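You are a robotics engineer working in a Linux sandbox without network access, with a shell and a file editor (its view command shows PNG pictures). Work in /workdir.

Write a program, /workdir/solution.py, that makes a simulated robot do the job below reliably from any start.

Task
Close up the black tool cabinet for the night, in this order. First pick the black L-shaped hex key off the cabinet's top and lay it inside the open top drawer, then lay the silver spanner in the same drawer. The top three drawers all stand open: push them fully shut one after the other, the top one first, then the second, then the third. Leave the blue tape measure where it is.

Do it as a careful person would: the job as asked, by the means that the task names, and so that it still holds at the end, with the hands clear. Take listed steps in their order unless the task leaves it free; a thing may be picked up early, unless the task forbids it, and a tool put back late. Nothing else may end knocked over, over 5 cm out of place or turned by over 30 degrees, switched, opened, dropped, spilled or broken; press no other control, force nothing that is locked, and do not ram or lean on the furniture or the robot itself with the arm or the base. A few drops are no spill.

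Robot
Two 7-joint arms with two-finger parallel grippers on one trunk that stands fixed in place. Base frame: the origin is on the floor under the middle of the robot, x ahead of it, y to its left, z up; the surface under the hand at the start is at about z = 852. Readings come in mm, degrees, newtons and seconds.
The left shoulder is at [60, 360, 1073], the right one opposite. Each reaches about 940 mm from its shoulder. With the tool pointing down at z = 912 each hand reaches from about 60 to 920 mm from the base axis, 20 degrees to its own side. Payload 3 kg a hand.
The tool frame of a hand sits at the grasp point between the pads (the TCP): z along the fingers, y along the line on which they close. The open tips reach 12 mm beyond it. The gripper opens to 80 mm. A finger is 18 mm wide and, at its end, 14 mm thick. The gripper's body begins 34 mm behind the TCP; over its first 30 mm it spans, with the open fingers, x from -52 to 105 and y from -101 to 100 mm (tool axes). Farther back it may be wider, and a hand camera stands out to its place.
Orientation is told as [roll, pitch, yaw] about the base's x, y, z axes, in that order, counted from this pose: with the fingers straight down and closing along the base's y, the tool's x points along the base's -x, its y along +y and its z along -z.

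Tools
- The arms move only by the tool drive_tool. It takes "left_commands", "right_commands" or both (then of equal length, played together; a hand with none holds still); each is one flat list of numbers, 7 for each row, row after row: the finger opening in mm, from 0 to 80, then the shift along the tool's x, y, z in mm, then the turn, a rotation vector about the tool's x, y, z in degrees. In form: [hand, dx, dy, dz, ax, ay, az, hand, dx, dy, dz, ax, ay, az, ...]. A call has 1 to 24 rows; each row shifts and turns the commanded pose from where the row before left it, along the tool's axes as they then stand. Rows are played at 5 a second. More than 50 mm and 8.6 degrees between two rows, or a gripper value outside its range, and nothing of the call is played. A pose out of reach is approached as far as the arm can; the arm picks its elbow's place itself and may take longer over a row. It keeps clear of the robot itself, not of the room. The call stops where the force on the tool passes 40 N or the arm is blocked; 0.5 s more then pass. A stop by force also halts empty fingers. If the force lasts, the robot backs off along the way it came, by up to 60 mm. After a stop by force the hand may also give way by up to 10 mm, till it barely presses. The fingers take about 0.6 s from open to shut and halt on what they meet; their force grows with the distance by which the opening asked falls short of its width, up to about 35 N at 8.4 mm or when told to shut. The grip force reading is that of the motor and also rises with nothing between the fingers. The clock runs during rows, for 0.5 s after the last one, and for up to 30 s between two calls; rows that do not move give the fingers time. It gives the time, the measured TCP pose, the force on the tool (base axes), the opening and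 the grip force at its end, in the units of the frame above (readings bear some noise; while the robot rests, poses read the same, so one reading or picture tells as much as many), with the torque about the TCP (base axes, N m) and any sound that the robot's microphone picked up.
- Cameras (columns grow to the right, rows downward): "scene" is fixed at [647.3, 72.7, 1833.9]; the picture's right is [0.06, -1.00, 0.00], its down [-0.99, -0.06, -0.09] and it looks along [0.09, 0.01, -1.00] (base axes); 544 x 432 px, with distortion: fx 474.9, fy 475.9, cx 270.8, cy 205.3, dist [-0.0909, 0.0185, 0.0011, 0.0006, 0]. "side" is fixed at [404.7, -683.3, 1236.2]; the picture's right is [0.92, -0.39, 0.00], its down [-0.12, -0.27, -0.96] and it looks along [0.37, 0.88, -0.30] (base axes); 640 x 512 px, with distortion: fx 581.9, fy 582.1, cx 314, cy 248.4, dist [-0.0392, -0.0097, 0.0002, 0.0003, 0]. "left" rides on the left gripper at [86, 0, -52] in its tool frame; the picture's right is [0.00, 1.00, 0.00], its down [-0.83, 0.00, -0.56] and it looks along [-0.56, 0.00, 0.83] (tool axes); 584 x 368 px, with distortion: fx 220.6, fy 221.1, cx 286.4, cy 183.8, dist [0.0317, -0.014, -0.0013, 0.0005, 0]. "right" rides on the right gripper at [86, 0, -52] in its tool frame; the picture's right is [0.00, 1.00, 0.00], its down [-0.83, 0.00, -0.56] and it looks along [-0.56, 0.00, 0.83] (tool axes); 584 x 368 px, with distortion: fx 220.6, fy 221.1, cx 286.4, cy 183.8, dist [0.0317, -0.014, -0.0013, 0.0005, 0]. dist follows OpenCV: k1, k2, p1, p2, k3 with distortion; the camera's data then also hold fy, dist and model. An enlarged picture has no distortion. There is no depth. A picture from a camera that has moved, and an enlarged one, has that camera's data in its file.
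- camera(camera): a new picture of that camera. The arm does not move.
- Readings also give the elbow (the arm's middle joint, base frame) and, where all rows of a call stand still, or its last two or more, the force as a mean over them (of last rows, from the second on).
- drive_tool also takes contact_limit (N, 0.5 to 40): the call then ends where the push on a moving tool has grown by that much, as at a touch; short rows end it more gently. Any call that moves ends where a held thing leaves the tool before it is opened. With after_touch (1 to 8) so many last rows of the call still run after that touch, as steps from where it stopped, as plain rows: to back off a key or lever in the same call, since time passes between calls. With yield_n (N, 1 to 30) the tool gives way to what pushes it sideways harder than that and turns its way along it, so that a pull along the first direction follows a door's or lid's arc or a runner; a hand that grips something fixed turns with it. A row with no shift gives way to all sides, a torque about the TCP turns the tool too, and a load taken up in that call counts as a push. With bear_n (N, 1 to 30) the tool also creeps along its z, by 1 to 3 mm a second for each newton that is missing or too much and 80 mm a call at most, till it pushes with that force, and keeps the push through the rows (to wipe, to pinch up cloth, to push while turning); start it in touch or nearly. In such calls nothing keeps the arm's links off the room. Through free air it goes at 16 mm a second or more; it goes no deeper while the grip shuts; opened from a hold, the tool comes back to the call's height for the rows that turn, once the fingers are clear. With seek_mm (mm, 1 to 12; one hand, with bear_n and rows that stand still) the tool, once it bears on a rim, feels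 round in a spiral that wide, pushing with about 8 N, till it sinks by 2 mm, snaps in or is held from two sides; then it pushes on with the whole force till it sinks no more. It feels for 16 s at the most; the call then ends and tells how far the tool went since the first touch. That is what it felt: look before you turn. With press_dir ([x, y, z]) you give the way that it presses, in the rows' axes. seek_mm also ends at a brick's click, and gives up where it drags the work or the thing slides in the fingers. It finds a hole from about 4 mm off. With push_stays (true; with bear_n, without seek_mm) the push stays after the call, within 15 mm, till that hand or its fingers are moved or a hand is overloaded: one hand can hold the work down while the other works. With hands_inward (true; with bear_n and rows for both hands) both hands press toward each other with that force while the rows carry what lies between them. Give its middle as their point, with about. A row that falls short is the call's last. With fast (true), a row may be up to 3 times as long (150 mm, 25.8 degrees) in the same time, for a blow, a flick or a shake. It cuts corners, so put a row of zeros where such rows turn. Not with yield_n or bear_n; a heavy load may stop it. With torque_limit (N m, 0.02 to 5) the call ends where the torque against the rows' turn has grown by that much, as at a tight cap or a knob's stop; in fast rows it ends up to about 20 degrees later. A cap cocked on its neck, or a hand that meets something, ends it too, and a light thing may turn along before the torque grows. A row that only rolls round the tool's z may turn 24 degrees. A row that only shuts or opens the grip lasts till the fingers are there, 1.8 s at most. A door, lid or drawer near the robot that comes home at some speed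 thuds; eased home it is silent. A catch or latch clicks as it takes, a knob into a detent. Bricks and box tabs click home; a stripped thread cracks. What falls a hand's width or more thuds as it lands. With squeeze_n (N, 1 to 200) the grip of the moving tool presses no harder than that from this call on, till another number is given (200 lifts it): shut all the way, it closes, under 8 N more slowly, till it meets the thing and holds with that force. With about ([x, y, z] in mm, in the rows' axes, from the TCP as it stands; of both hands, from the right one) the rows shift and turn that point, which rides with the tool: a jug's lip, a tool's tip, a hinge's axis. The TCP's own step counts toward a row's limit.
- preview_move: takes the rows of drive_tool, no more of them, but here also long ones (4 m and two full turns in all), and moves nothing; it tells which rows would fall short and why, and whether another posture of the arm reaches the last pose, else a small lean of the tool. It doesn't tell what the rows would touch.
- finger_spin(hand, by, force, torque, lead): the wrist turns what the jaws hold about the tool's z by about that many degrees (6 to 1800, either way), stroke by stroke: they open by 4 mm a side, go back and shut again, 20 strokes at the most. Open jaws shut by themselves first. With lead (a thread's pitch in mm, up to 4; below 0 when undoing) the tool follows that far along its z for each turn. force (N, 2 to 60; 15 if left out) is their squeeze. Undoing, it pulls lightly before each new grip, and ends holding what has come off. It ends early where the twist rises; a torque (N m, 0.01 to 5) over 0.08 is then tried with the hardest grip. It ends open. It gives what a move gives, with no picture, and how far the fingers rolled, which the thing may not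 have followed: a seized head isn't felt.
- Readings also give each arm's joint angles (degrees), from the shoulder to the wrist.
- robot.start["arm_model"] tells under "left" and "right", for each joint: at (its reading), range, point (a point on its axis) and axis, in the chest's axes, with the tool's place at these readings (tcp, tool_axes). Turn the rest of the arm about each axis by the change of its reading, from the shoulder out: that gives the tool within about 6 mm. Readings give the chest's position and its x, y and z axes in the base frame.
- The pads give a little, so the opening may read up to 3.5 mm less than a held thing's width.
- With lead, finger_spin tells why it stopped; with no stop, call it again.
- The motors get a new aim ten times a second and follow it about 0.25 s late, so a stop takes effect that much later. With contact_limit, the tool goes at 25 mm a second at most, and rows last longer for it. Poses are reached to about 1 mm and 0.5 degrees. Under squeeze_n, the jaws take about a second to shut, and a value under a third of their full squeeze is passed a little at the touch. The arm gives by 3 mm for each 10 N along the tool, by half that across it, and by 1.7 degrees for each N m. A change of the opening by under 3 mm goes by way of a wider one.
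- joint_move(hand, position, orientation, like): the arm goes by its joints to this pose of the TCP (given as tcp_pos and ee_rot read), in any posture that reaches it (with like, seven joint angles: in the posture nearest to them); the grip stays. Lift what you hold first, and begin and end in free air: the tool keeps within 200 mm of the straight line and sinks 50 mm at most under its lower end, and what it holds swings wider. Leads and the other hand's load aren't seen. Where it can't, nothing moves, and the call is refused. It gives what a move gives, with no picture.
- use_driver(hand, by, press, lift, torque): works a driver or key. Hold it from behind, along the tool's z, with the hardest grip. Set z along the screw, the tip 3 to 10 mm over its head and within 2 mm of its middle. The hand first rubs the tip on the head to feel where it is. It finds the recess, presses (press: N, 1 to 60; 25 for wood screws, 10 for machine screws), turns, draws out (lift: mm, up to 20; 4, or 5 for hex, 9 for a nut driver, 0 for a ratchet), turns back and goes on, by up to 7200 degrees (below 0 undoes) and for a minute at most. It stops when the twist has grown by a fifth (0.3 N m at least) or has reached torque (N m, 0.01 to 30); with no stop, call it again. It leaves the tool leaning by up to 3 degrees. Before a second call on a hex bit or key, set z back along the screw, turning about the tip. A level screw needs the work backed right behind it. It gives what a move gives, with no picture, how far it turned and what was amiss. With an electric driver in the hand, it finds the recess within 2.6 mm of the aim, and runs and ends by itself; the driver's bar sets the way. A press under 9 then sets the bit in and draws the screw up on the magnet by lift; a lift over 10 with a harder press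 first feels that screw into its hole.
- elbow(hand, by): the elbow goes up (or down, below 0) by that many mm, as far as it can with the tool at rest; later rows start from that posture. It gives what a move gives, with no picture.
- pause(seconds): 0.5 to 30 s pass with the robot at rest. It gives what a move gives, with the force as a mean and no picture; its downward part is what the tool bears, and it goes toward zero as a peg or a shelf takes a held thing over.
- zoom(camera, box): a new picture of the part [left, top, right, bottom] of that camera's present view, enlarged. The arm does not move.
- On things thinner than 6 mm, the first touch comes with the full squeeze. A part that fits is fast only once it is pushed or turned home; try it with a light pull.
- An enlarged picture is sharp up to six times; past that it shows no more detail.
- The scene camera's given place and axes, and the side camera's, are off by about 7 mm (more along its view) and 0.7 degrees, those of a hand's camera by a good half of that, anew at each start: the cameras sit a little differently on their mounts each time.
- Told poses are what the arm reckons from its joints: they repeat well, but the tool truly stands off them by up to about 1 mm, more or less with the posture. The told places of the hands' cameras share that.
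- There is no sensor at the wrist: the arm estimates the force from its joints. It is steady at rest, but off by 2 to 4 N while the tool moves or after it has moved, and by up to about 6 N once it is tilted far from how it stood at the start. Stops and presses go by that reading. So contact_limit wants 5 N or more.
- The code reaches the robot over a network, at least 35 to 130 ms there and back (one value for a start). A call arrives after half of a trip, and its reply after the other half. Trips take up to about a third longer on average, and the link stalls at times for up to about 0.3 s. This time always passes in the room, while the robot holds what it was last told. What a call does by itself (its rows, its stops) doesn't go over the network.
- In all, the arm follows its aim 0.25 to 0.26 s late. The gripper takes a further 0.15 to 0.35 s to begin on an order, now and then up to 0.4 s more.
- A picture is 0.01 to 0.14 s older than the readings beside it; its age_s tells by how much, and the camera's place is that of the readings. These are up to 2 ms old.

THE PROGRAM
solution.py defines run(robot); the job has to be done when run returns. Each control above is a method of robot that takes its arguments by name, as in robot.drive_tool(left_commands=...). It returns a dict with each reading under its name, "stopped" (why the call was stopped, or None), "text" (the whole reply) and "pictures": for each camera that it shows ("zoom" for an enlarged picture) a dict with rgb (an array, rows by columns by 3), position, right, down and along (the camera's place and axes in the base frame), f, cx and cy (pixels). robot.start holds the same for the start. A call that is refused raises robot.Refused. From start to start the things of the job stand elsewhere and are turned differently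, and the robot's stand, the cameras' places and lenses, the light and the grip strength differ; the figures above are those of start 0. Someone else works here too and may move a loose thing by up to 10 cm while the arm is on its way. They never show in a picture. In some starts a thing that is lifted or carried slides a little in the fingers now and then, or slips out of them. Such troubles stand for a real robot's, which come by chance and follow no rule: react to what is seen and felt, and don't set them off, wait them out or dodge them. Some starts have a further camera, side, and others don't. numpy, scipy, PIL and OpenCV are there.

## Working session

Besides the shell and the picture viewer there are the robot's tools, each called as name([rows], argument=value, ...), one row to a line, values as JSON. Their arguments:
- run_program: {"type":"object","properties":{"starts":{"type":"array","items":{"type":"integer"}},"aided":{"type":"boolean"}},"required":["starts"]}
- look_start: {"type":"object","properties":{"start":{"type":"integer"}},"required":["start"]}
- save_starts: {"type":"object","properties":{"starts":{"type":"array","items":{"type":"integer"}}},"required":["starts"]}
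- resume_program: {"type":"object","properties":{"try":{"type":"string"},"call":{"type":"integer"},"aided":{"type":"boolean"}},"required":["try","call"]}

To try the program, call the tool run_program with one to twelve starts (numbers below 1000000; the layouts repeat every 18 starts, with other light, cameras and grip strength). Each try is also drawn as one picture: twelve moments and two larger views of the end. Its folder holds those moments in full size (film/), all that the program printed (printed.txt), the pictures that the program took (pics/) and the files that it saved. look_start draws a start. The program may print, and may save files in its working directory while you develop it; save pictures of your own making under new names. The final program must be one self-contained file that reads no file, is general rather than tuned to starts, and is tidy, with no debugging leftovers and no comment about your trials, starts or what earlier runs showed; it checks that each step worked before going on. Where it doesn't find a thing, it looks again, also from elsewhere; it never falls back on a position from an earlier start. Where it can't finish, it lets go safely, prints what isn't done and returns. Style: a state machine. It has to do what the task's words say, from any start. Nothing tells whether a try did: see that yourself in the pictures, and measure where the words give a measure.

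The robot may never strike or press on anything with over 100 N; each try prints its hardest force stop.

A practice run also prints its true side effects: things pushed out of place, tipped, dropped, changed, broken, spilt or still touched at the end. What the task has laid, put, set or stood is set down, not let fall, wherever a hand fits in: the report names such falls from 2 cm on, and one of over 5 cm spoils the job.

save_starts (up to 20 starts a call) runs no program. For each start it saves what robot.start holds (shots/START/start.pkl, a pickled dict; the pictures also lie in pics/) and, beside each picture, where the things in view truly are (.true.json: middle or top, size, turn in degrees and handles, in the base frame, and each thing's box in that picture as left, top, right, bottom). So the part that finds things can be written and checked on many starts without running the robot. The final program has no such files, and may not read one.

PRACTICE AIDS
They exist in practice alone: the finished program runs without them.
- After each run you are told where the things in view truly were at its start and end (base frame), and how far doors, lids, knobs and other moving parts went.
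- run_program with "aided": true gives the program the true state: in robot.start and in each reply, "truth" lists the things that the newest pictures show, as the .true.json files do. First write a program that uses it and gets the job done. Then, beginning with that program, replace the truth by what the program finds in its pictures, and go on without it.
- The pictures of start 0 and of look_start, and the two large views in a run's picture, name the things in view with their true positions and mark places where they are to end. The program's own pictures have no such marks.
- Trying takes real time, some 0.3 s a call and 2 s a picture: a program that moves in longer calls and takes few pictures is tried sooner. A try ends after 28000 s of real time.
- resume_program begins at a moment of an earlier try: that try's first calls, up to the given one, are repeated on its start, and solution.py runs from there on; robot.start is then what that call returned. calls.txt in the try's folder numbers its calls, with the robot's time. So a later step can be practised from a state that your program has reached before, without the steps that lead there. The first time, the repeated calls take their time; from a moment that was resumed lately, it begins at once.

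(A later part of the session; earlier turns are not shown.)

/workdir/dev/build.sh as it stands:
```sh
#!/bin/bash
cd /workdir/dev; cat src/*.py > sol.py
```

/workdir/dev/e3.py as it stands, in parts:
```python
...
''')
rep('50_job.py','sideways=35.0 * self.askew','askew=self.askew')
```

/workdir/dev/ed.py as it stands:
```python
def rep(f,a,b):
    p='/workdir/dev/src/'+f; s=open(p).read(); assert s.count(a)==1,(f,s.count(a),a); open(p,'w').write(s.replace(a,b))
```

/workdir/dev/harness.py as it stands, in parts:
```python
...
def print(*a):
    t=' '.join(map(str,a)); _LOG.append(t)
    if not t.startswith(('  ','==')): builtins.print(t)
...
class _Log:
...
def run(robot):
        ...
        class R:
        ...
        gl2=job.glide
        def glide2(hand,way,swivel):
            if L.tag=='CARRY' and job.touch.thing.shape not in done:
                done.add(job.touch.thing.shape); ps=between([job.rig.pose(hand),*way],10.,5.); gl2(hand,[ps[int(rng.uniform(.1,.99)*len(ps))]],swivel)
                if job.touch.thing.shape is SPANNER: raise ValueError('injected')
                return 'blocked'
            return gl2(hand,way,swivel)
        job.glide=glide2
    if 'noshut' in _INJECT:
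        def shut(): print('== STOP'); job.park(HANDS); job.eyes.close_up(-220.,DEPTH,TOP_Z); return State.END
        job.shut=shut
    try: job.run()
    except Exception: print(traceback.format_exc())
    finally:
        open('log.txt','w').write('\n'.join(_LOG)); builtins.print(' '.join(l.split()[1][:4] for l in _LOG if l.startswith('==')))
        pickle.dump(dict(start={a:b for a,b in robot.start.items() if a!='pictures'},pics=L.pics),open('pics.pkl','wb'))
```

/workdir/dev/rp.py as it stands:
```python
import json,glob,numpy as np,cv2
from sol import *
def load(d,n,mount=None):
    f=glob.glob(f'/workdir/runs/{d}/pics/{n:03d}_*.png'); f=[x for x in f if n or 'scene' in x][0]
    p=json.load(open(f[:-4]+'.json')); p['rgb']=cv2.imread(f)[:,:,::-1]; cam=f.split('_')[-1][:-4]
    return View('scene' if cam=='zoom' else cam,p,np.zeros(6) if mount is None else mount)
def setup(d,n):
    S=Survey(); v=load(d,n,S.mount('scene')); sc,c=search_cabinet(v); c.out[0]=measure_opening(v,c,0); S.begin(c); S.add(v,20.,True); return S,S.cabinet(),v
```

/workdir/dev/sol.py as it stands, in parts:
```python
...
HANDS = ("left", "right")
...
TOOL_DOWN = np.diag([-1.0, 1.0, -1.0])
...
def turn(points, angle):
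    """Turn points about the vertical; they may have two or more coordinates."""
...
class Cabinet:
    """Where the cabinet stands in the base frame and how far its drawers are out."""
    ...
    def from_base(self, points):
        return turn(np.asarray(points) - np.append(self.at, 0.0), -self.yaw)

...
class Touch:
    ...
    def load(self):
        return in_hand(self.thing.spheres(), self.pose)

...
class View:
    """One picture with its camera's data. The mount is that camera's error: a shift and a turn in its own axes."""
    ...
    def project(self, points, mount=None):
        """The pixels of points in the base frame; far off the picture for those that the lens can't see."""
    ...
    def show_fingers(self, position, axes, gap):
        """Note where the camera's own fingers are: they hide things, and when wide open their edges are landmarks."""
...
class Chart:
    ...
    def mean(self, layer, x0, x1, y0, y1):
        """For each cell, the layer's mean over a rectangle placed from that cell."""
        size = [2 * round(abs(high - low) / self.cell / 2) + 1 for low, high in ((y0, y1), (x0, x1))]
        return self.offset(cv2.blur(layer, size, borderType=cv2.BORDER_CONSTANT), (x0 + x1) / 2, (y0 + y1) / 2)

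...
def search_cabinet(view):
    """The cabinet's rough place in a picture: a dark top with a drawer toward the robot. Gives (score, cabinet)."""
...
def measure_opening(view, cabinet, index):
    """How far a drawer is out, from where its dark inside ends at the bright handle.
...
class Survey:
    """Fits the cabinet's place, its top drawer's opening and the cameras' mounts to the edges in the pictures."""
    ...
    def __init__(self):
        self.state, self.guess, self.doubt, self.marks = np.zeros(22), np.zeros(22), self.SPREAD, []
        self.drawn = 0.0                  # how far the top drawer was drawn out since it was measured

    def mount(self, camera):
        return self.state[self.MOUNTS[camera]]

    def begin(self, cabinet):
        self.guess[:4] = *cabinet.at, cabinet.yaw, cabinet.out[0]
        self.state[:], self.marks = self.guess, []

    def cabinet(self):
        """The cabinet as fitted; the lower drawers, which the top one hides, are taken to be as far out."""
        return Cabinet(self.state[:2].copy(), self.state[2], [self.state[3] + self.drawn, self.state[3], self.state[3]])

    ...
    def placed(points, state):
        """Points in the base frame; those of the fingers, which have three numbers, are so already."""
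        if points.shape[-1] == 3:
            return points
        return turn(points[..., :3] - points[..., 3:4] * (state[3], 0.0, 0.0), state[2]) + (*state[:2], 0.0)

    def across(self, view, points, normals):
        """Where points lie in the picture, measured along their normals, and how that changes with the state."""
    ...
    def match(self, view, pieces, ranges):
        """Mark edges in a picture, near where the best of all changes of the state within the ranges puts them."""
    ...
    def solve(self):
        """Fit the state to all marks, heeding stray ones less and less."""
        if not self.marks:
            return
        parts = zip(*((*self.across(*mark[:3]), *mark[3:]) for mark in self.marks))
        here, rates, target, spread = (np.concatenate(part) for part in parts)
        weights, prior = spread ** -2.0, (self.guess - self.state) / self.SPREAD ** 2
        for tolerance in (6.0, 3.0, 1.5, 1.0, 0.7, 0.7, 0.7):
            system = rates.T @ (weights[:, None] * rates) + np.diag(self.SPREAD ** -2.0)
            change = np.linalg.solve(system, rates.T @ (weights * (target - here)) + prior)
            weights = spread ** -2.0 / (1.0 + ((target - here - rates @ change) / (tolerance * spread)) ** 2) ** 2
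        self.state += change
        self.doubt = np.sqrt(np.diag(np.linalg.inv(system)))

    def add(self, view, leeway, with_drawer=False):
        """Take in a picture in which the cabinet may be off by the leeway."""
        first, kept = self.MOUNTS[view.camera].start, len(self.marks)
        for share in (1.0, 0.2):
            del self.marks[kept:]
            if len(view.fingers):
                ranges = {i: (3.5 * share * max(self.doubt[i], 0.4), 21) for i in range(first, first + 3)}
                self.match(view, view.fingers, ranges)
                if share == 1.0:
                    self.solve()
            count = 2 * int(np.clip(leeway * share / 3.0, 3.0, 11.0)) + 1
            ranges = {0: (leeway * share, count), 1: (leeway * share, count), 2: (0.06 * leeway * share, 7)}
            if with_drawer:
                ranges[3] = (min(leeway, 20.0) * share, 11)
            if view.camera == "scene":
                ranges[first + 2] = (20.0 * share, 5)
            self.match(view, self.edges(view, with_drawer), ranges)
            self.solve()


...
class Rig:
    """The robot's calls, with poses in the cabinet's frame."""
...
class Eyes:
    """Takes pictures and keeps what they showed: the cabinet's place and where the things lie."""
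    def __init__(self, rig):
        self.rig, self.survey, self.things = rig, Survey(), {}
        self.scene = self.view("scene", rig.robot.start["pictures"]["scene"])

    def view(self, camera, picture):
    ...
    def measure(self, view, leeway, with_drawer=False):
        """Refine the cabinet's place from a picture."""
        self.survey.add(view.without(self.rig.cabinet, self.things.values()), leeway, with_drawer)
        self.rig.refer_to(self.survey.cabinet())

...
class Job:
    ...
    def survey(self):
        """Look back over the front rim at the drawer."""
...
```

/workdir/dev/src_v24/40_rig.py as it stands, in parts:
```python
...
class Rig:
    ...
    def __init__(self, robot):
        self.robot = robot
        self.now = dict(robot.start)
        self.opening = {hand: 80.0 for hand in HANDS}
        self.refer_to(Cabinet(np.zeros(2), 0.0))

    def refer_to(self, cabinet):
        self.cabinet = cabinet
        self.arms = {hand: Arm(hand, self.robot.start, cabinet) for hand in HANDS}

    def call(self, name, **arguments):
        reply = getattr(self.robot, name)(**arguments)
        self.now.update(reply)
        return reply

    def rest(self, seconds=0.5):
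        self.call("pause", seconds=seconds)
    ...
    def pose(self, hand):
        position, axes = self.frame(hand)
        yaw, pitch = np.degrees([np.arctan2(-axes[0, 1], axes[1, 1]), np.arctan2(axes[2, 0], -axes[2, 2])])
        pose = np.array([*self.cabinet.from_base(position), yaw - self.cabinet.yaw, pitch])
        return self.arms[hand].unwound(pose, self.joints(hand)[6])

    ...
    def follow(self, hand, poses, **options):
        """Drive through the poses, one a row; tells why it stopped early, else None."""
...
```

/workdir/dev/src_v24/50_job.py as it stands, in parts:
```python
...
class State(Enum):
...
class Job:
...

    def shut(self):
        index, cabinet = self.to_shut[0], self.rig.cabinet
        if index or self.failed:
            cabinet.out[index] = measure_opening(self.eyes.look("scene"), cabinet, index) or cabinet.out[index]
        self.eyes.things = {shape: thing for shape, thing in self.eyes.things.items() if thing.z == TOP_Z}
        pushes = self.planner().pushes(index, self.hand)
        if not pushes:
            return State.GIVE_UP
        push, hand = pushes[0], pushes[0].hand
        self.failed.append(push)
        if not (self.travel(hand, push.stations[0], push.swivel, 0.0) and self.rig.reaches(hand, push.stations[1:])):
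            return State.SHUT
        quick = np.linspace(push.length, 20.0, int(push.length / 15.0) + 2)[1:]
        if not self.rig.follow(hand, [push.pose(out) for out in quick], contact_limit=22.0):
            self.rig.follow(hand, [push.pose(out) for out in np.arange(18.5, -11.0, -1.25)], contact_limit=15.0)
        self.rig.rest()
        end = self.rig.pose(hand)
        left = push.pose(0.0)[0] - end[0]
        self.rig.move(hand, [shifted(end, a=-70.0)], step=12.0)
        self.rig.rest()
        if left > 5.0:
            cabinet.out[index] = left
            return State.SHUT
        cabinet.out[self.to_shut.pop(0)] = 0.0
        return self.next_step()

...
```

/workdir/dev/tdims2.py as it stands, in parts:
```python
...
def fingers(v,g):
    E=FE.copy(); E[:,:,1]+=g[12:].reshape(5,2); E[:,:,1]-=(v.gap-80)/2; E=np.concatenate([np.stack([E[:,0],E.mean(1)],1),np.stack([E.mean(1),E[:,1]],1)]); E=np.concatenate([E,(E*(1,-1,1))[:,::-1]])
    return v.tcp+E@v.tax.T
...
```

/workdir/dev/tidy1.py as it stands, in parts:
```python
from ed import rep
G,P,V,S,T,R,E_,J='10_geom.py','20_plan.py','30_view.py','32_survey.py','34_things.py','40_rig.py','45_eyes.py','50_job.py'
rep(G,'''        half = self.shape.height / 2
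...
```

```bash
cd /workdir/dev; cat ../runs/035_start78/pics/018_left.json; echo; cat > t78.py <<'EOF'
import pickle,sys,json,glob
from rp import *
import sol
D=pickle.load(open('/workdir/runs/036_start78/pics.pkl','rb')); st=D['start']; T={t['name']:t for t in st['truth']}
for p in D['pics']: T.update({k:v for k,v in p['T'].items() if k not in T})
t=T['top tool cabinet drawer']; yaw=T['top tool cabinet drawer inside']['yaw']+90; a=turn((1.,0),yaw)
o=(np.array(t['handles'][0][:2])+a*t['now']+np.array(t['centre'][:2])+a*(t['now']-163)+np.array(T['top tool cabinet drawer inside']['top'][:2])+a*(t['now']-253))/3
TC=Cabinet(o+31*a,yaw)
d='035_start78'
p0=json.load(open(f'/workdir/runs/{d}/pics/000_left.json'))
R0=Rotation.from_euler('xyz',st['left_ee_rot'],degrees=True).as_matrix()@TOOL_DOWN
camp=(np.array(p0['position'])-st['left_tcp_pos'])@R0; cama=np.array([p0[k] for k in('right','down','along')])@R0
print(camp,cama)
def show(S,tag):
    c=S.cabinet(); print(tag,np.round([*TC.from_base([*c.at,0])[:2],c.yaw-TC.yaw,c.out[0]-220],1),np.round(S.doubt[:4],1),[len(m[1]) for m in S.marks],np.round(S.mount('left'),1))
S,c,v=setup(d,11); show(S,'scene')
def hand(n):
    v=load(d,n,S.mount('left')); R=v.axes.T@cama; pos=v.position-R@camp; v.show_fingers(pos,R,80.); return v
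def draw(v,name):
    im=cv2.resize(np.clip(255*(v.rgb/255)**.6,0,255).astype(np.uint8)[:,:,::-1],None,fx=2,fy=2,interpolation=cv2.INTER_CUBIC)
    for m in S.marks:
        if m[0] is v:
            px=v.project(S.placed(m[1],S.state)); here=(px*m[2]).sum(1); tg=px+(m[3]-here)[:,None]*m[2]
            for a,b in zip(px,tg):
                cv2.circle(im,tuple(np.round(a*2+.5).astype(int).tolist()),2,(0,255,0),-1); cv2.circle(im,tuple(np.round(b*2+.5).astype(int).tolist()),2,(0,0,255),-1)
    return im
ims=[]
for n,l,w in((18,25.,True),(31,8.,False),(70,8.,False)):
    v=hand(n); S.add(v,l,w); show(S,n); ims.append(draw(v,n))
cv2.imwrite('t78.png',np.vstack(ims[:2]))
EOF
python3 t78.py
```

```text
{"position": [663.4, 397.8, 1152.5], "right": [0.9825, 0.1865, 0.0043], "down": [0.152, -0.8137, 0.5611], "along": [0.1082, -0.5507, -0.8277], "f": 220.6, "cx": 286.4, "cy": 183.8, "fy": 221.1, "dist": [0.0317, -0.014, -0.0013, 0.0005, 0], "model": "radial", "age_s": 0.037}
[ 86.3         -0.20906794 -52.10044425] [[-9.00000000e-04  1.00000336e+00 -1.05466737e-03]
 [-8.26300000e-01 -1.41702741e-03 -5.63203331e-01]
 [-5.63200000e-01  3.57832430e-04  8.26301883e-01]]
scene [ -8.4 -10.8   0.7  -2.1] [8.8 8.2 0.6 3.5] [58] [0. 0. 0. 0. 0. 0.]
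18 [ 6.  -5.8  0.   1.5] [2.1 2.2 0.4 1.7] [58, 10, 19] [ 5.7  0.6 -9.4 -0.   0.1 -0.1]
31 [ 6.7 -2.9  0.1  2.1] [1.4 1.3 0.3 1.3] [58, 10, 19, 16, 8] [  6.4   0.9 -10.2   0.3   0.   -0.2]
70 [ 6.6 -1.4  0.2  2.4] [1.1 1.1 0.2 1.3] [58, 10, 19, 16, 8, 15, 10] [  6.5   0.9 -10.3   0.3  -0.   -0.3]
```

View /workdir/dev/t78.png

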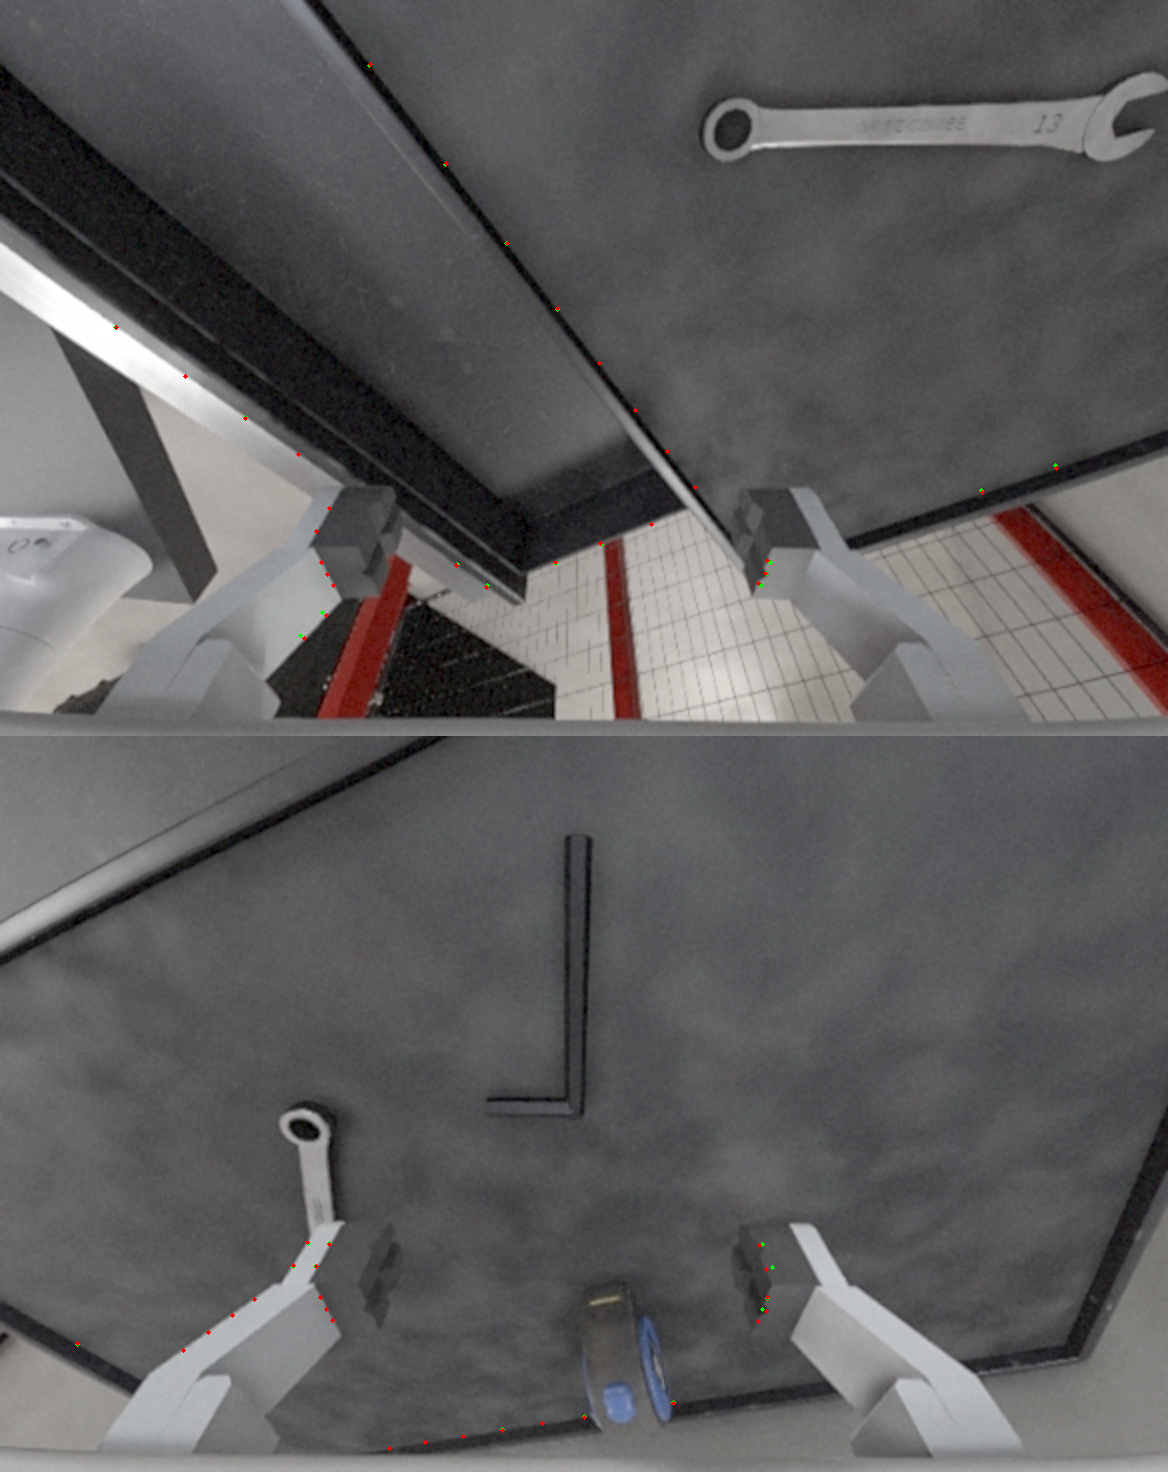

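```bash
cd /workdir/runs; python3 - <<'EOF'
import glob,re,collections
import numpy as np
C=collections.Counter(); lefts=[]
for f in sorted(glob.glob('*/log.txt')):
    L=open(f).read().split('== ')
    for blk in L:
        if not blk.startswith('SHUT'): continue
        m=re.search(r'PUSH \w+ .*\[([-\d.]+) ',blk)
        if not m: continue
        rows=[l for l in blk.split('\n') if re.search(r't\d+ [lr] \d+ p',l)]
        heard=[(i-len(rows),re.search(r'heard: [^\']*',l).group(0)) for i,l in enumerate(rows) if 'heard' in l]
        st=[l for l in rows if 'stopped' in l]
        key=(tuple(heard),tuple('40N' if 'passed' in l else 'C' if 'CONTACT' in l else l[-60:] for l in st))
        C[key]+=1
        if st:
            a=float(re.search(r'p\[([-\d.]+)',st[-1]).group(1)); lefts.append((float(m.group(1))-a,f))
        if not heard: print(f,blk.split('\n')[0],key)
for k,v in C.most_common(): print(v,k)
l=np.array([x[0] for x in lefts]); print(np.percentile(l,[0,1,5,50,95,99,100]))
print(sorted(lefts)[-8:])
EOF
ls -d */ | wc -l; ls */pics.pkl | wc -l; du -sh .; ls /workdir/shots | wc -l
```

```text
008_start7/log.txt SHUT t217 call140 ((), ('C',))
008_start7/log.txt SHUT t265 call172 ((), ('C',))
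008_start7/log.txt SHUT t311 call204 ((), ('C',))
160 (((-2, 'heard: click'),), ('C',))
5 (((-2, 'heard: click'),), ('40N',))
3 ((), ('C',))
[-1.5  -1.4  -0.63  0.9   1.9   3.    3.  ]
[(2.0, '012_start25/log.txt'), (2.0, '015_start32/log.txt'), (2.0, '017_start4/log.txt'), (2.200000000000003, '009_start16/log.txt'), (2.9000000000000057, '018_start16/log.txt'), (3.0, '017_start2/log.txt'), (3.0, '018_start16/log.txt'), (3.0, '018_start16/log.txt')]
145
118
3.3G	.
58
```

```bash
cd /workdir/dev; cat > fdata.py <<'EOF'
import pickle,glob,json,re,collections
from sol import *
out={}
for f in sorted(glob.glob('/workdir/runs/*/pics.pkl')):
    d=f.split('/')[-2]
    try: D=pickle.load(open(f,'rb'))
    except Exception as e: continue
    if 'left_tcp_pos' not in D['start'] or D['start'].get('t',0)>1: continue
    for cam in HANDS:
        L=[]
        try:
            p=json.load(open(f'/workdir/runs/{d}/pics/000_{cam}.json')); p['rgb']=cv2.imread(f'/workdir/runs/{d}/pics/000_{cam}.png')[:,:,::-1].copy()
            L.append(('START',p,D['start']))
        except Exception: continue
        for p in D['pics']:
            if p['cam']==cam and 'now' in p and p['now'][cam+'_finger_gap']>70: L.append((p['tag'],p['pic'],p['now']))
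        if len(L)>2:
            out[d,cam]=[(t,p,(np.array(n[cam+'_tcp_pos'],float),Rotation.from_euler('xyz',n[cam+'_ee_rot'],degrees=True).as_matrix()@TOOL_DOWN,n[cam+'_finger_gap'])) for t,p,n in L[:6]]
print(len(out),len({(k[0].split('_')[1],k[1]) for k in out}))
pickle.dump(out,open('/tmp/fdata.pkl','wb'))
EOF
python3 fdata.py; cat > ftest.py <<'EOF'
import pickle,sys
from sol import *
D=pickle.load(open('/tmp/fdata.pkl','rb'))
bad=0;n=0
for (d,cam),L in D.items():
    res=[]
    for tag,p,fr in L:
        S=Survey(); v=View(cam,p,S.mount(cam)); v.show_fingers(*fr); first=S.MOUNTS[cam].start
        for share in(1.,.2):
            del S.marks[:]
            S.match(v,v.fingers,{i:(3.5*share*max(S.doubt[i],.4),21) for i in range(first,first+3)}); S.solve()
        res.append([*S.mount(cam)[:3],sum(len(m[1]) for m in S.marks)])
    res=np.array(res); med=np.median(res[res[:,3]>=np.median(res[:,3])],axis=0); e=np.linalg.norm(res[:,:3]-med[:3],axis=1)
    print(d,cam,np.round(med[:3],1),' '.join(f'{t[0][:2]}{"*" if x>3 else ":"}{x:.1f}({int(k)})' for t,x,k in zip(L,e,res[:,3])))
EOF
python3 ftest.py > /tmp/ft.txt; grep -c . /tmp/ft.txt; grep -c '\*' /tmp/ft.txt; grep '\*' /tmp/ft.txt | cut -c1-150
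```

```text
0
0Traceback (most recent call last):
  File "/workdir/dev/fdata.py", line 8, in <module>
    if 'left_tcp_pos' not in D['start'] or D['start'].get('t',0)>1: continue
                             ~^^^^^^^^^
TypeError: list indices must be integers or slices, not str
Traceback (most recent call last):
  File "/workdir/dev/ftest.py", line 3, in <module>
    D=pickle.load(open('/tmp/fdata.pkl','rb'))
                  ~~~~^^^^^^^^^^^^^^^^^^^^^^^
FileNotFoundError: [Errno 2] No such file or directory: '/tmp/fdata.pkl'
```

```bash
cd /workdir/dev; sed -i "s/    if 'left_tcp_pos' not in/    if not isinstance(D,dict) or 'left_tcp_pos' not in/" fdata.py; python3 fdata.py; python3 ftest.py > /tmp/ft.txt; grep -c . /tmp/ft.txt; grep -c '\*' /tmp/ft.txt; grep '\*' /tmp/ft.txt | cut -c1-150
```

```text
174 85
174
13
008_start7 right [ 5.   1.7 -1.3] ST:0.2(21) SU:0.5(21) AI:0.2(13) CO*11.4(6) AI:0.1(26) CO:0.2(26)
008_start8 left [-3.   1.8  4.7] ST:0.1(26) SU:0.3(13) AI:0.1(26) CO:0.6(26) AI*14.6(10) AI*14.8(11)
010_start15 left [-0.3  5.4 -7. ] ST:2.5(26) AI*7.2(10) CO:2.5(14)
011_start13 right [-2.  -1.3  8.6] ST:0.4(24) SU*8.3(12) SU:0.4(13)
012_start26 left [-1.7 -1.8 11.3] ST:0.1(16) SU:0.9(9) AI:0.2(19) CO:0.0(16) AI*5.9(5) AI*4.3(3)
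015_start43 right [ 3.7 -0.5 -2.6] ST:0.6(24) SU:1.1(20) AI:1.0(14) CO*5.2(4) AI:0.0(26) CO:0.4(26)
015_start44 left [1.9 1.4 2.5] ST:0.4(25) SU:0.4(17) AI:0.0(26) CO:0.4(26) AI*9.4(10) AI*15.1(11)
021_start7 right [ 4.7  1.9 -1.3] ST:0.3(21) SU:0.4(21) AI:0.2(13) RE*7.1(7) AI:0.2(19) RE:0.4(13)
026_start1 right [ 0.5 -0.1  1.8] ST:0.3(26) AI*9.3(10) AI:1.0(20) AI:0.5(25) RE:0.5(22) AI:0.3(26)
026_start13 left [-0.1  1.1 -0.5] ST:0.8(26) SU:0.7(18) AI:0.0(26) AI:0.5(26) AI:0.4(18) RE*8.5(11)
033_start6 right [-3.5  2.7  5.3] ST:0.5(19) AI:0.4(19) CO*5.6(14) AI:0.3(26) CO:0.2(26)
036_start77 right [ 2.4  6.  -8.9] ST:0.1(26) SU*13.2(6) SU:0.6(18) AI:0.1(26) CO:0.5(26) AI:0.5(26)
036_start78 left [ 1.7  3.2 -2. ] ST:0.3(25) SU*5.5(5) SU*12.2(9) AI:0.2(26) CO:0.3(26) AI:0.4(24)
```

```bash
cd /workdir/dev; cp sol.py /tmp/sol_old.py; python3 - <<'EOF'
from ed import rep
rep('32_survey.py','''        self.drawn = 0.0                  # how far the top drawer was drawn out since it was measured
''','''        self.fingers = {hand: [] for hand in HANDS}    # the marks on each hand camera's own fingers
        self.drawn = 0.0                  # how far the top drawer was drawn out since it was measured
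''')
rep('32_survey.py','''        if not self.marks:
            return
        parts = zip(*((*self.across(*mark[:3]), *mark[3:]) for mark in self.marks))
''','''        marks = sum(self.fingers.values(), self.marks)
        if not marks:
            return
        parts = zip(*((*self.across(*mark[:3]), *mark[3:]) for mark in marks))
''')
rep('32_survey.py','''    def add(self, view, leeway, with_drawer=False):
        """Take in a picture in which the cabinet may be off by the leeway."""
        first, kept = self.MOUNTS[view.camera].start, len(self.marks)
        for share in (1.0, 0.2):
            del self.marks[kept:]
            if len(view.fingers):
                ranges = {i: (3.5 * share * max(self.doubt[i], 0.4), 21) for i in range(first, first + 3)}
                self.match(view, view.fingers, ranges)
                if share == 1.0:
                    self.solve()
''','''    def add_fingers(self, view):
        """Fit a hand camera's mount to its own fingers; the picture that shows the most of their edges counts."""
        if not len(view.fingers):
            return
        alone, view, first = Survey(), copy.copy(view), self.MOUNTS[view.camera].start
        view.mount = alone.mount(view.camera)
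        for share in (3.5, 0.7):
            alone.marks.clear()
            alone.match(view, view.fingers, {i: (share * max(alone.doubt[i], 0.4), 21) for i in first + np.arange(3)})
            alone.solve()
        self.fingers[view.camera] = sorted(alone.marks + self.fingers[view.camera], key=lambda mark: len(mark[1]))[-1:]
        self.solve()

    def add(self, view, leeway, with_drawer=False):
        """Take in a picture in which the cabinet may be off by the leeway."""
        self.add_fingers(view)
        first, kept = self.MOUNTS[view.camera].start, len(self.marks)
        for share in (1.0, 0.2):
            del self.marks[kept:]
''')
rep('45_eyes.py','''        self.scene = self.view("scene", rig.robot.start["pictures"]["scene"])
''','''        pictures = rig.robot.start["pictures"]
        self.scene = self.view("scene", pictures["scene"])
        for hand in pictures.keys() & HANDS:
            self.survey.add_fingers(self.view(hand, pictures[hand]))
''')
EOF
./build.sh; python3 lint.py; cat > treplay.py <<'EOF'
import pickle,glob,json,sys,importlib.util
import numpy as np,cv2
from multiprocessing import Pool
def mod(p,n):
    s=importlib.util.spec_from_file_location(n,p); m=importlib.util.module_from_spec(s); sys.modules[n]=m; s.loader.exec_module(m); return m
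M=[mod('/tmp/sol_old.py','o'),mod('/workdir/dev/sol.py','n')]
def one(f):
    d=f.split('/')[-2]
    try: D=pickle.load(open(f,'rb'))
    except Exception: return
    if not isinstance(D,dict) or 'truth' not in D['start'] or D['start'].get('t',0)>1 or not D['pics'] or 'now' not in D['pics'][0]: return
    st=dict(D['start']); T={t['name']:t for t in st['truth']}
    if 'top tool cabinet drawer inside' not in T: return
    st['pictures']={}
    for c in('scene','left','right'):
        p=json.load(open(f'/workdir/runs/{d}/pics/000_{c}.json')); p['rgb']=cv2.imread(f'/workdir/runs/{d}/pics/000_{c}.png')[:,:,::-1].copy(); st['pictures'][c]=p
    out=[]
    for m in M:
        t=T['top tool cabinet drawer']; yaw=T['top tool cabinet drawer inside']['yaw']+90; a=m.turn((1.,0),yaw)
        o=(np.array(t['handles'][0][:2])+a*t['now']+np.array(t['centre'][:2])+a*(t['now']-163)+np.array(T['top tool cabinet drawer inside']['top'][:2])+a*(t['now']-253))/3
        TC=m.Cabinet(o+31*a,yaw)
        class R: start=st
        rig=m.Rig(R); E=m.Eyes(rig); res=[]; aims=0
        for p in D['pics']:
            rig.now.update(p['now'])
            if p['tag']=='LOCATE' and p['cam']=='scene':
                v=E.view('scene',p['pic']); sc,c=m.search_cabinet(v); c.out[0]=m.measure_opening(v,c,0)
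                if not c.out[0]: return
                E.survey.begin(c); E.measure(v,20.,True)
            elif not E.survey.marks: return
            elif p['tag']=='SURVEY': E.measure(E.view(p['cam'],p['pic']),25.,True)
            elif p['tag']=='AIM' and p['now'][p['cam']+'_finger_gap']>70 and aims<3: aims+=1; E.measure(E.view(p['cam'],p['pic']),8.)
            else: continue
            c=rig.cabinet; res.append((p['tag'],np.array([*TC.from_base([*c.at,0])[:2],c.yaw-TC.yaw,c.out[0]-220,E.survey.doubt[3]])))
        out.append(res)
    return d,out
if __name__=='__main__':
    with Pool(6) as P: R=[r for r in P.map(one,sorted(glob.glob('/workdir/runs/*/pics.pkl'))) if r]
    pickle.dump(R,open('/tmp/replay.pkl','wb'))
    for k in(0,1):
        for name,pick in(('first survey',lambda r:[x for t,x in r if t=='SURVEY'][:1]),('last',lambda r:[r[-1][1]])):
            e=np.array([x for d,o in R for x in pick(o[k])]); print(k,name,len(e),'mean',e.mean(0).round(2),'sd',e.std(0).round(2),'max',np.abs(e).max(0).round(1))
    for d,o in R:
        if max(np.abs(o[k][-1][1][[0,3]]).max() for k in(0,1))>3 or np.abs(o[1][-1][1][1])>5: print(d,o[0][-1][1].round(1),o[1][-1][1].round(1))
EOF
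nproc; time OMP_NUM_THREADS=1 python3 treplay.py
```

```text
attrs never read set()
1854 lines; over 120: 0 max 120
2
0 first survey 105 mean [ 0.27  0.82 -0.02  0.11  1.64] sd [1.28 4.18 0.25 1.22 0.23] max [ 5.  12.4  0.7  6.5  2.8]
0 last 106 mean [ 0.18 -0.01 -0.03  0.49  1.38] sd [1.27 2.24 0.16 1.01 0.27] max [ 7.1 14.6  0.6  3.1  2.9]
1 first survey 105 mean [ 0.26  0.55 -0.01  0.19  1.6 ] sd [1.16 3.93 0.23 0.94 0.2 ] max [ 2.9 11.3  0.6  2.5  2.8]
1 last 106 mean [ 0.13  0.06 -0.02  0.52  1.37] sd [1.2  2.12 0.16 0.99 0.27] max [ 7.1 14.3  0.6  3.1  2.9]
007_start5 [-3.3 -0.4 -0.6  1.1  1.6] [-2.6 -0.1 -0.5  1.1  1.6]
011_start13 [ 5.  -8.6  0.3  0.1  2.8] [ 1.5 -3.   0.3  0.9  2.8]
012_start20 [-0.9 14.6  0.1  2.   1.5] [-0.9 14.3  0.1  2.2  1.6]
016_start23 [-3.2 -0.9 -0.3  0.9  1.5] [-2.5 -0.9 -0.1  0.5  1.4]
016_start42 [ 7.1 -0.6  0.1  1.3  2.9] [ 7.1 -0.6  0.1  1.3  2.9]
017_start4 [ 0.5 -3.4  0.2  3.1  1.8] [ 0.8 -3.2  0.2  3.1  1.8]
018_start12 [ 0.8 -4.8 -0.1 -0.2  1.5] [ 0.8 -6.  -0.2 -0.8  1.5]
033_start20 [-0.5  9.3 -0.1  1.7  1.7] [-0.4  9.4 -0.1  2.   1.8]
real	5m10.482s
user	9m33.765s
sys	0m18.987s
```

```bash
cd /workdir/dev; ./build.sh; python3 lint.py; grep -n "add_fingers" src/*.py; grep -E "^==|CAB" ../runs/016_start42/log.txt | head -12; python3 - <<'EOF'
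import pickle
R=dict(pickle.load(open('/tmp/replay.pkl','rb')))
for t,x in R['016_start42'][1]: print(t,x.round(1))
EOF
sed -i 's/^def hand(n):/p0["rgb"]=cv2.imread(f"\/workdir\/runs\/{d}\/pics\/000_left.png")[:,:,::-1]; v0=View("left",p0,S.mount("left")); v0.show_fingers(np.array(st["left_tcp_pos"]),R0,80.); S.add_fingers(v0); show(S,"start")\ndef hand(n):/' t78.py; python3 t78.py | tail -5
```

```text
attrs never read set()
1854 lines; over 120: 0 max 120
src/32_survey.py:142:    def add_fingers(self, view):
src/32_survey.py:157:        self.add_fingers(view)
src/45_eyes.py:9:            self.survey.add_fingers(self.view(hand, pictures[hand]))
== LOCATE t0 call0
== LOCATE t11 call9
== LOCATE t19 call14
== LOCATE t25 call18
== LOCATE t37 call27
== GIVE_UP t42 call31
LOCATE [ 7.1 -0.6  0.1  1.3  2.9]
scene [ -8.4 -10.8   0.7  -2.1] [8.8 8.2 0.6 3.5] [58] [0. 0. 0. 0. 0. 0.]
start [ -8.4 -10.8   0.7  -2.1] [8.8 8.2 0.6 3.5] [58] [ 1.8  3.1 -2.3  0.  -0.1 -0.2]
18 [ 0.2 -2.   0.1 -1.3] [1.6 1.8 0.3 1.5] [58, 17] [ 1.8  3.2 -2.3 -0.  -0.  -0.3]
31 [ 1.  -0.1  0.  -1.4] [0.8 0.9 0.2 1.3] [58, 17, 17] [ 1.9  3.5 -2.5  0.2 -0.1 -0.2]
70 [ 1.   0.1 -0.  -1.4] [0.8 0.9 0.2 1.3] [58, 17, 17, 10] [ 1.9  3.5 -2.5  0.2 -0.1 -0.3]
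```

```bash
cd /workdir/dev; python3 - <<'EOF'
import pickle
D=pickle.load(open('/workdir/runs/036_start78/pics.pkl','rb'))
n=D['pics'][-2]['now']; print({k:(v if k in('heard','stopped') else '') for k,v in n.items()})
EOF
grep -h -o "heard: [^']*" ../runs/*/log.txt | sort | uniq -c; grep -h "passed its limit" ../runs/0[12]*/log.txt ../runs/036*/log.txt | grep click | cut -c1-220; sed -n '/== SHUT/,$p' ../runs/008_start7/log.txt | grep -E "^==|OPENING|stopped" | cut -c1-200
```

```text
{'stopped': None, 'text': '', 't': '', 'left_tcp_pos': '', 'left_ee_rot': '', 'left_wrist_force': '', 'left_moment': '', 'left_finger_gap': '', 'left_gripper_force': '', 'left_joint angles': '', 'left_elbow': '', 'right_tcp_pos': '', 'right_ee_rot': '', 'right_wrist_force': '', 'right_moment': '', 'right_finger_gap': '', 'right_gripper_force': '', 'right_joint angles': '', 'right_elbow': '', 'chest position': '', 'chest axes': '', 'left_mean force': '', 'right_mean force': '', 'taken': '', '1.24 times; it has an f, cx and cy of its own': '', 'every row is in reach': '', "left joints allow a turn about the tool's z of": '', 'stopped in row 11 (left hand)': '', 'stopped in row 12 (left hand)': '', 'stopped in row 13 (left hand)': '', "right joints allow a turn about the tool's z of": '', 'heard': 'click', 'stopped in row 19 (right hand)': '', 'stopped in row 18 (right hand)': ''}
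    179 heard: click
     39 heard: thud
      1 heard: thud, thud
  #308 t499 l 24 p[-48.9 -199.8 725.0 -0.0 -54.9] F[3 2 -1] g0.0 q[88 87 -55 86 3 4 83]  stopped in row 17 (left hand): the force on the tool passed its limit at 40 N  ['heard: click']
  #255 t418 r 24 p[-47.1 50.1 916.1 0.2 -35.0] F[-1 -0 0] g14.1 q[42 43 -13 90 -30 22 60]  stopped in row 17 (right hand): the force on the tool passed its limit at 40 N  ['heard: click']
  #125 t201 l 24 p[-49.0 100.2 728.4 -0.1 -45.0] F[-2 -1 0] g0.1 q[66 86 -18 48 -8 5 34]  stopped in row 16 (left hand): the force on the tool passed its limit at 40 N  ['heard: click']
== SHUT t125 call86
  #104 t164 l 22 p[-47.4 -0.4 917.4 -0.1 -34.8] F[-3 1 -1] g0.0 q[55 53 -4 74 -4 19 11]  stopped in row 19 (left hand): CONTACT ['heard: click']
== SHUT t168 call107
  OPENING 1 99.27957316649275
  #114 t180 l 22 p[-48.4 -0.3 821.2 0.4 -45.3] F[-2 3 -1] g0.0 q[60 65 -11 73 3 -2 12]  stopped in row 16 (left hand): the force on the tool passed its limit at 40 N  ['heard: click']
== SHUT t184 call117
  OPENING 2 101.52663372220889
  #124 t198 l 22 p[-48.2 -0.3 727.1 0.0 -44.8] F[-2 2 -1] g0.0 q[58 80 -11 59 0 -3 15]  stopped in row 19 (left hand): CONTACT ['heard: click']
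== INSPECT t201 call127
  OPENING 0 0.0
  OPENING 1 0.0
  OPENING 2 96.52663372220889
== SHUT t217 call140
  OPENING 2 118.52663372220889
  #156 t245 l 22 p[-48.3 -0.2 728.0 -0.2 -45.2] F[-12 2 3] g0.0 q[58 80 -11 59 -0 -3 15]  stopped in row 19 (left hand): CONTACT 
== INSPECT t249 call159
  OPENING 0 0.0
  OPENING 1 0.0
  OPENING 2 96.52663372220889
== SHUT t265 call172
  OPENING 2 96.52663372220889
  #188 t291 l 22 p[-48.0 -0.6 728.1 -0.2 -45.5] F[-3 2 1] g0.0 q[57 80 -11 59 -3 -4 18]  stopped in row 19 (left hand): CONTACT 
== INSPECT t294 call191
  OPENING 0 0.0
  OPENING 1 0.0
  OPENING 2 96.52663372220889
== SHUT t311 call204
  OPENING 2 96.52663372220889
  #220 t336 l 22 p[-48.1 -0.3 726.4 -0.4 -44.8] F[-1 1 0] g0.0 q[57 80 -10 59 -2 -3 16]  stopped in row 19 (left hand): CONTACT 
== GIVE_UP t340 call223
```

```bash
cd /workdir/dev; python3 - <<'EOF'
from ed import rep
rep('40_rig.py','''        self.now = dict(robot.start)
''','''        self.now, self.clicks = dict(robot.start), 0
''')
rep('40_rig.py','''        self.now.update(reply)
        return reply
''','''        self.now.update(reply)
        self.clicks += "click" in str(reply.get("heard"))
        return reply
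''')
rep('50_job.py','''    def shut(self):
        index, cabinet = self.to_shut[0], self.rig.cabinet
''','''    def shut(self):
        """Push till the drawer stops; it is shut if that is at the face, or near it with its catch heard."""
        index, cabinet, clicks = self.to_shut[0], self.rig.cabinet, self.rig.clicks
''')
rep('50_job.py','''        quick = np.linspace(push.length, 20.0, int(push.length / 15.0) + 2)[1:]
        if not self.rig.follow(hand, [push.pose(out) for out in quick], contact_limit=22.0):
            self.rig.follow(hand, [push.pose(out) for out in np.arange(18.5, -11.0, -1.25)], contact_limit=15.0)
''','''        quick, slow = np.linspace(push.length, 20.0, int(push.length / 15.0) + 2)[1:], np.linspace(18.5, -40.0, 48)
        stopped = (self.rig.follow(hand, [push.pose(out) for out in quick], contact_limit=22.0)
                   or self.rig.follow(hand, [push.pose(out) for out in slow], contact_limit=15.0))
''')
rep('50_job.py','''        if left > 5.0:
            cabinet.out[index] = left
''','''        if not stopped:
            return State.SHUT
        if left > (15.0 if self.rig.clicks > clicks else 5.0):
            cabinet.out[index] = left
''')
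EOF
./build.sh; python3 lint.py; python3 - <<'EOF'
s=open('/workdir/dev/harness.py').read()
if "'offa'" not in s:
    s=s.replace("    if 'noshut' in _INJECT:","""    if 'offa' in _INJECT:
        sh=job.shut; off=[float(rng.choice([9.,-14.]))]
        def shut2():
            if off:
                c=job.rig.cabinet; d=off.pop(); print(f'  OFFSET {d}'); c.at=c.at+turn((d,0.),c.yaw); c.out[0]+=d; job.rig.refer_to(c)
            return sh()
        job.shut=shut2
    if 'noshut' in _INJECT:""")
    open('/workdir/dev/harness.py','w').write(s)
EOF
./mkdev.sh "offa"
```

```text
attrs never read set()
1858 lines; over 120: 0 max 120
```

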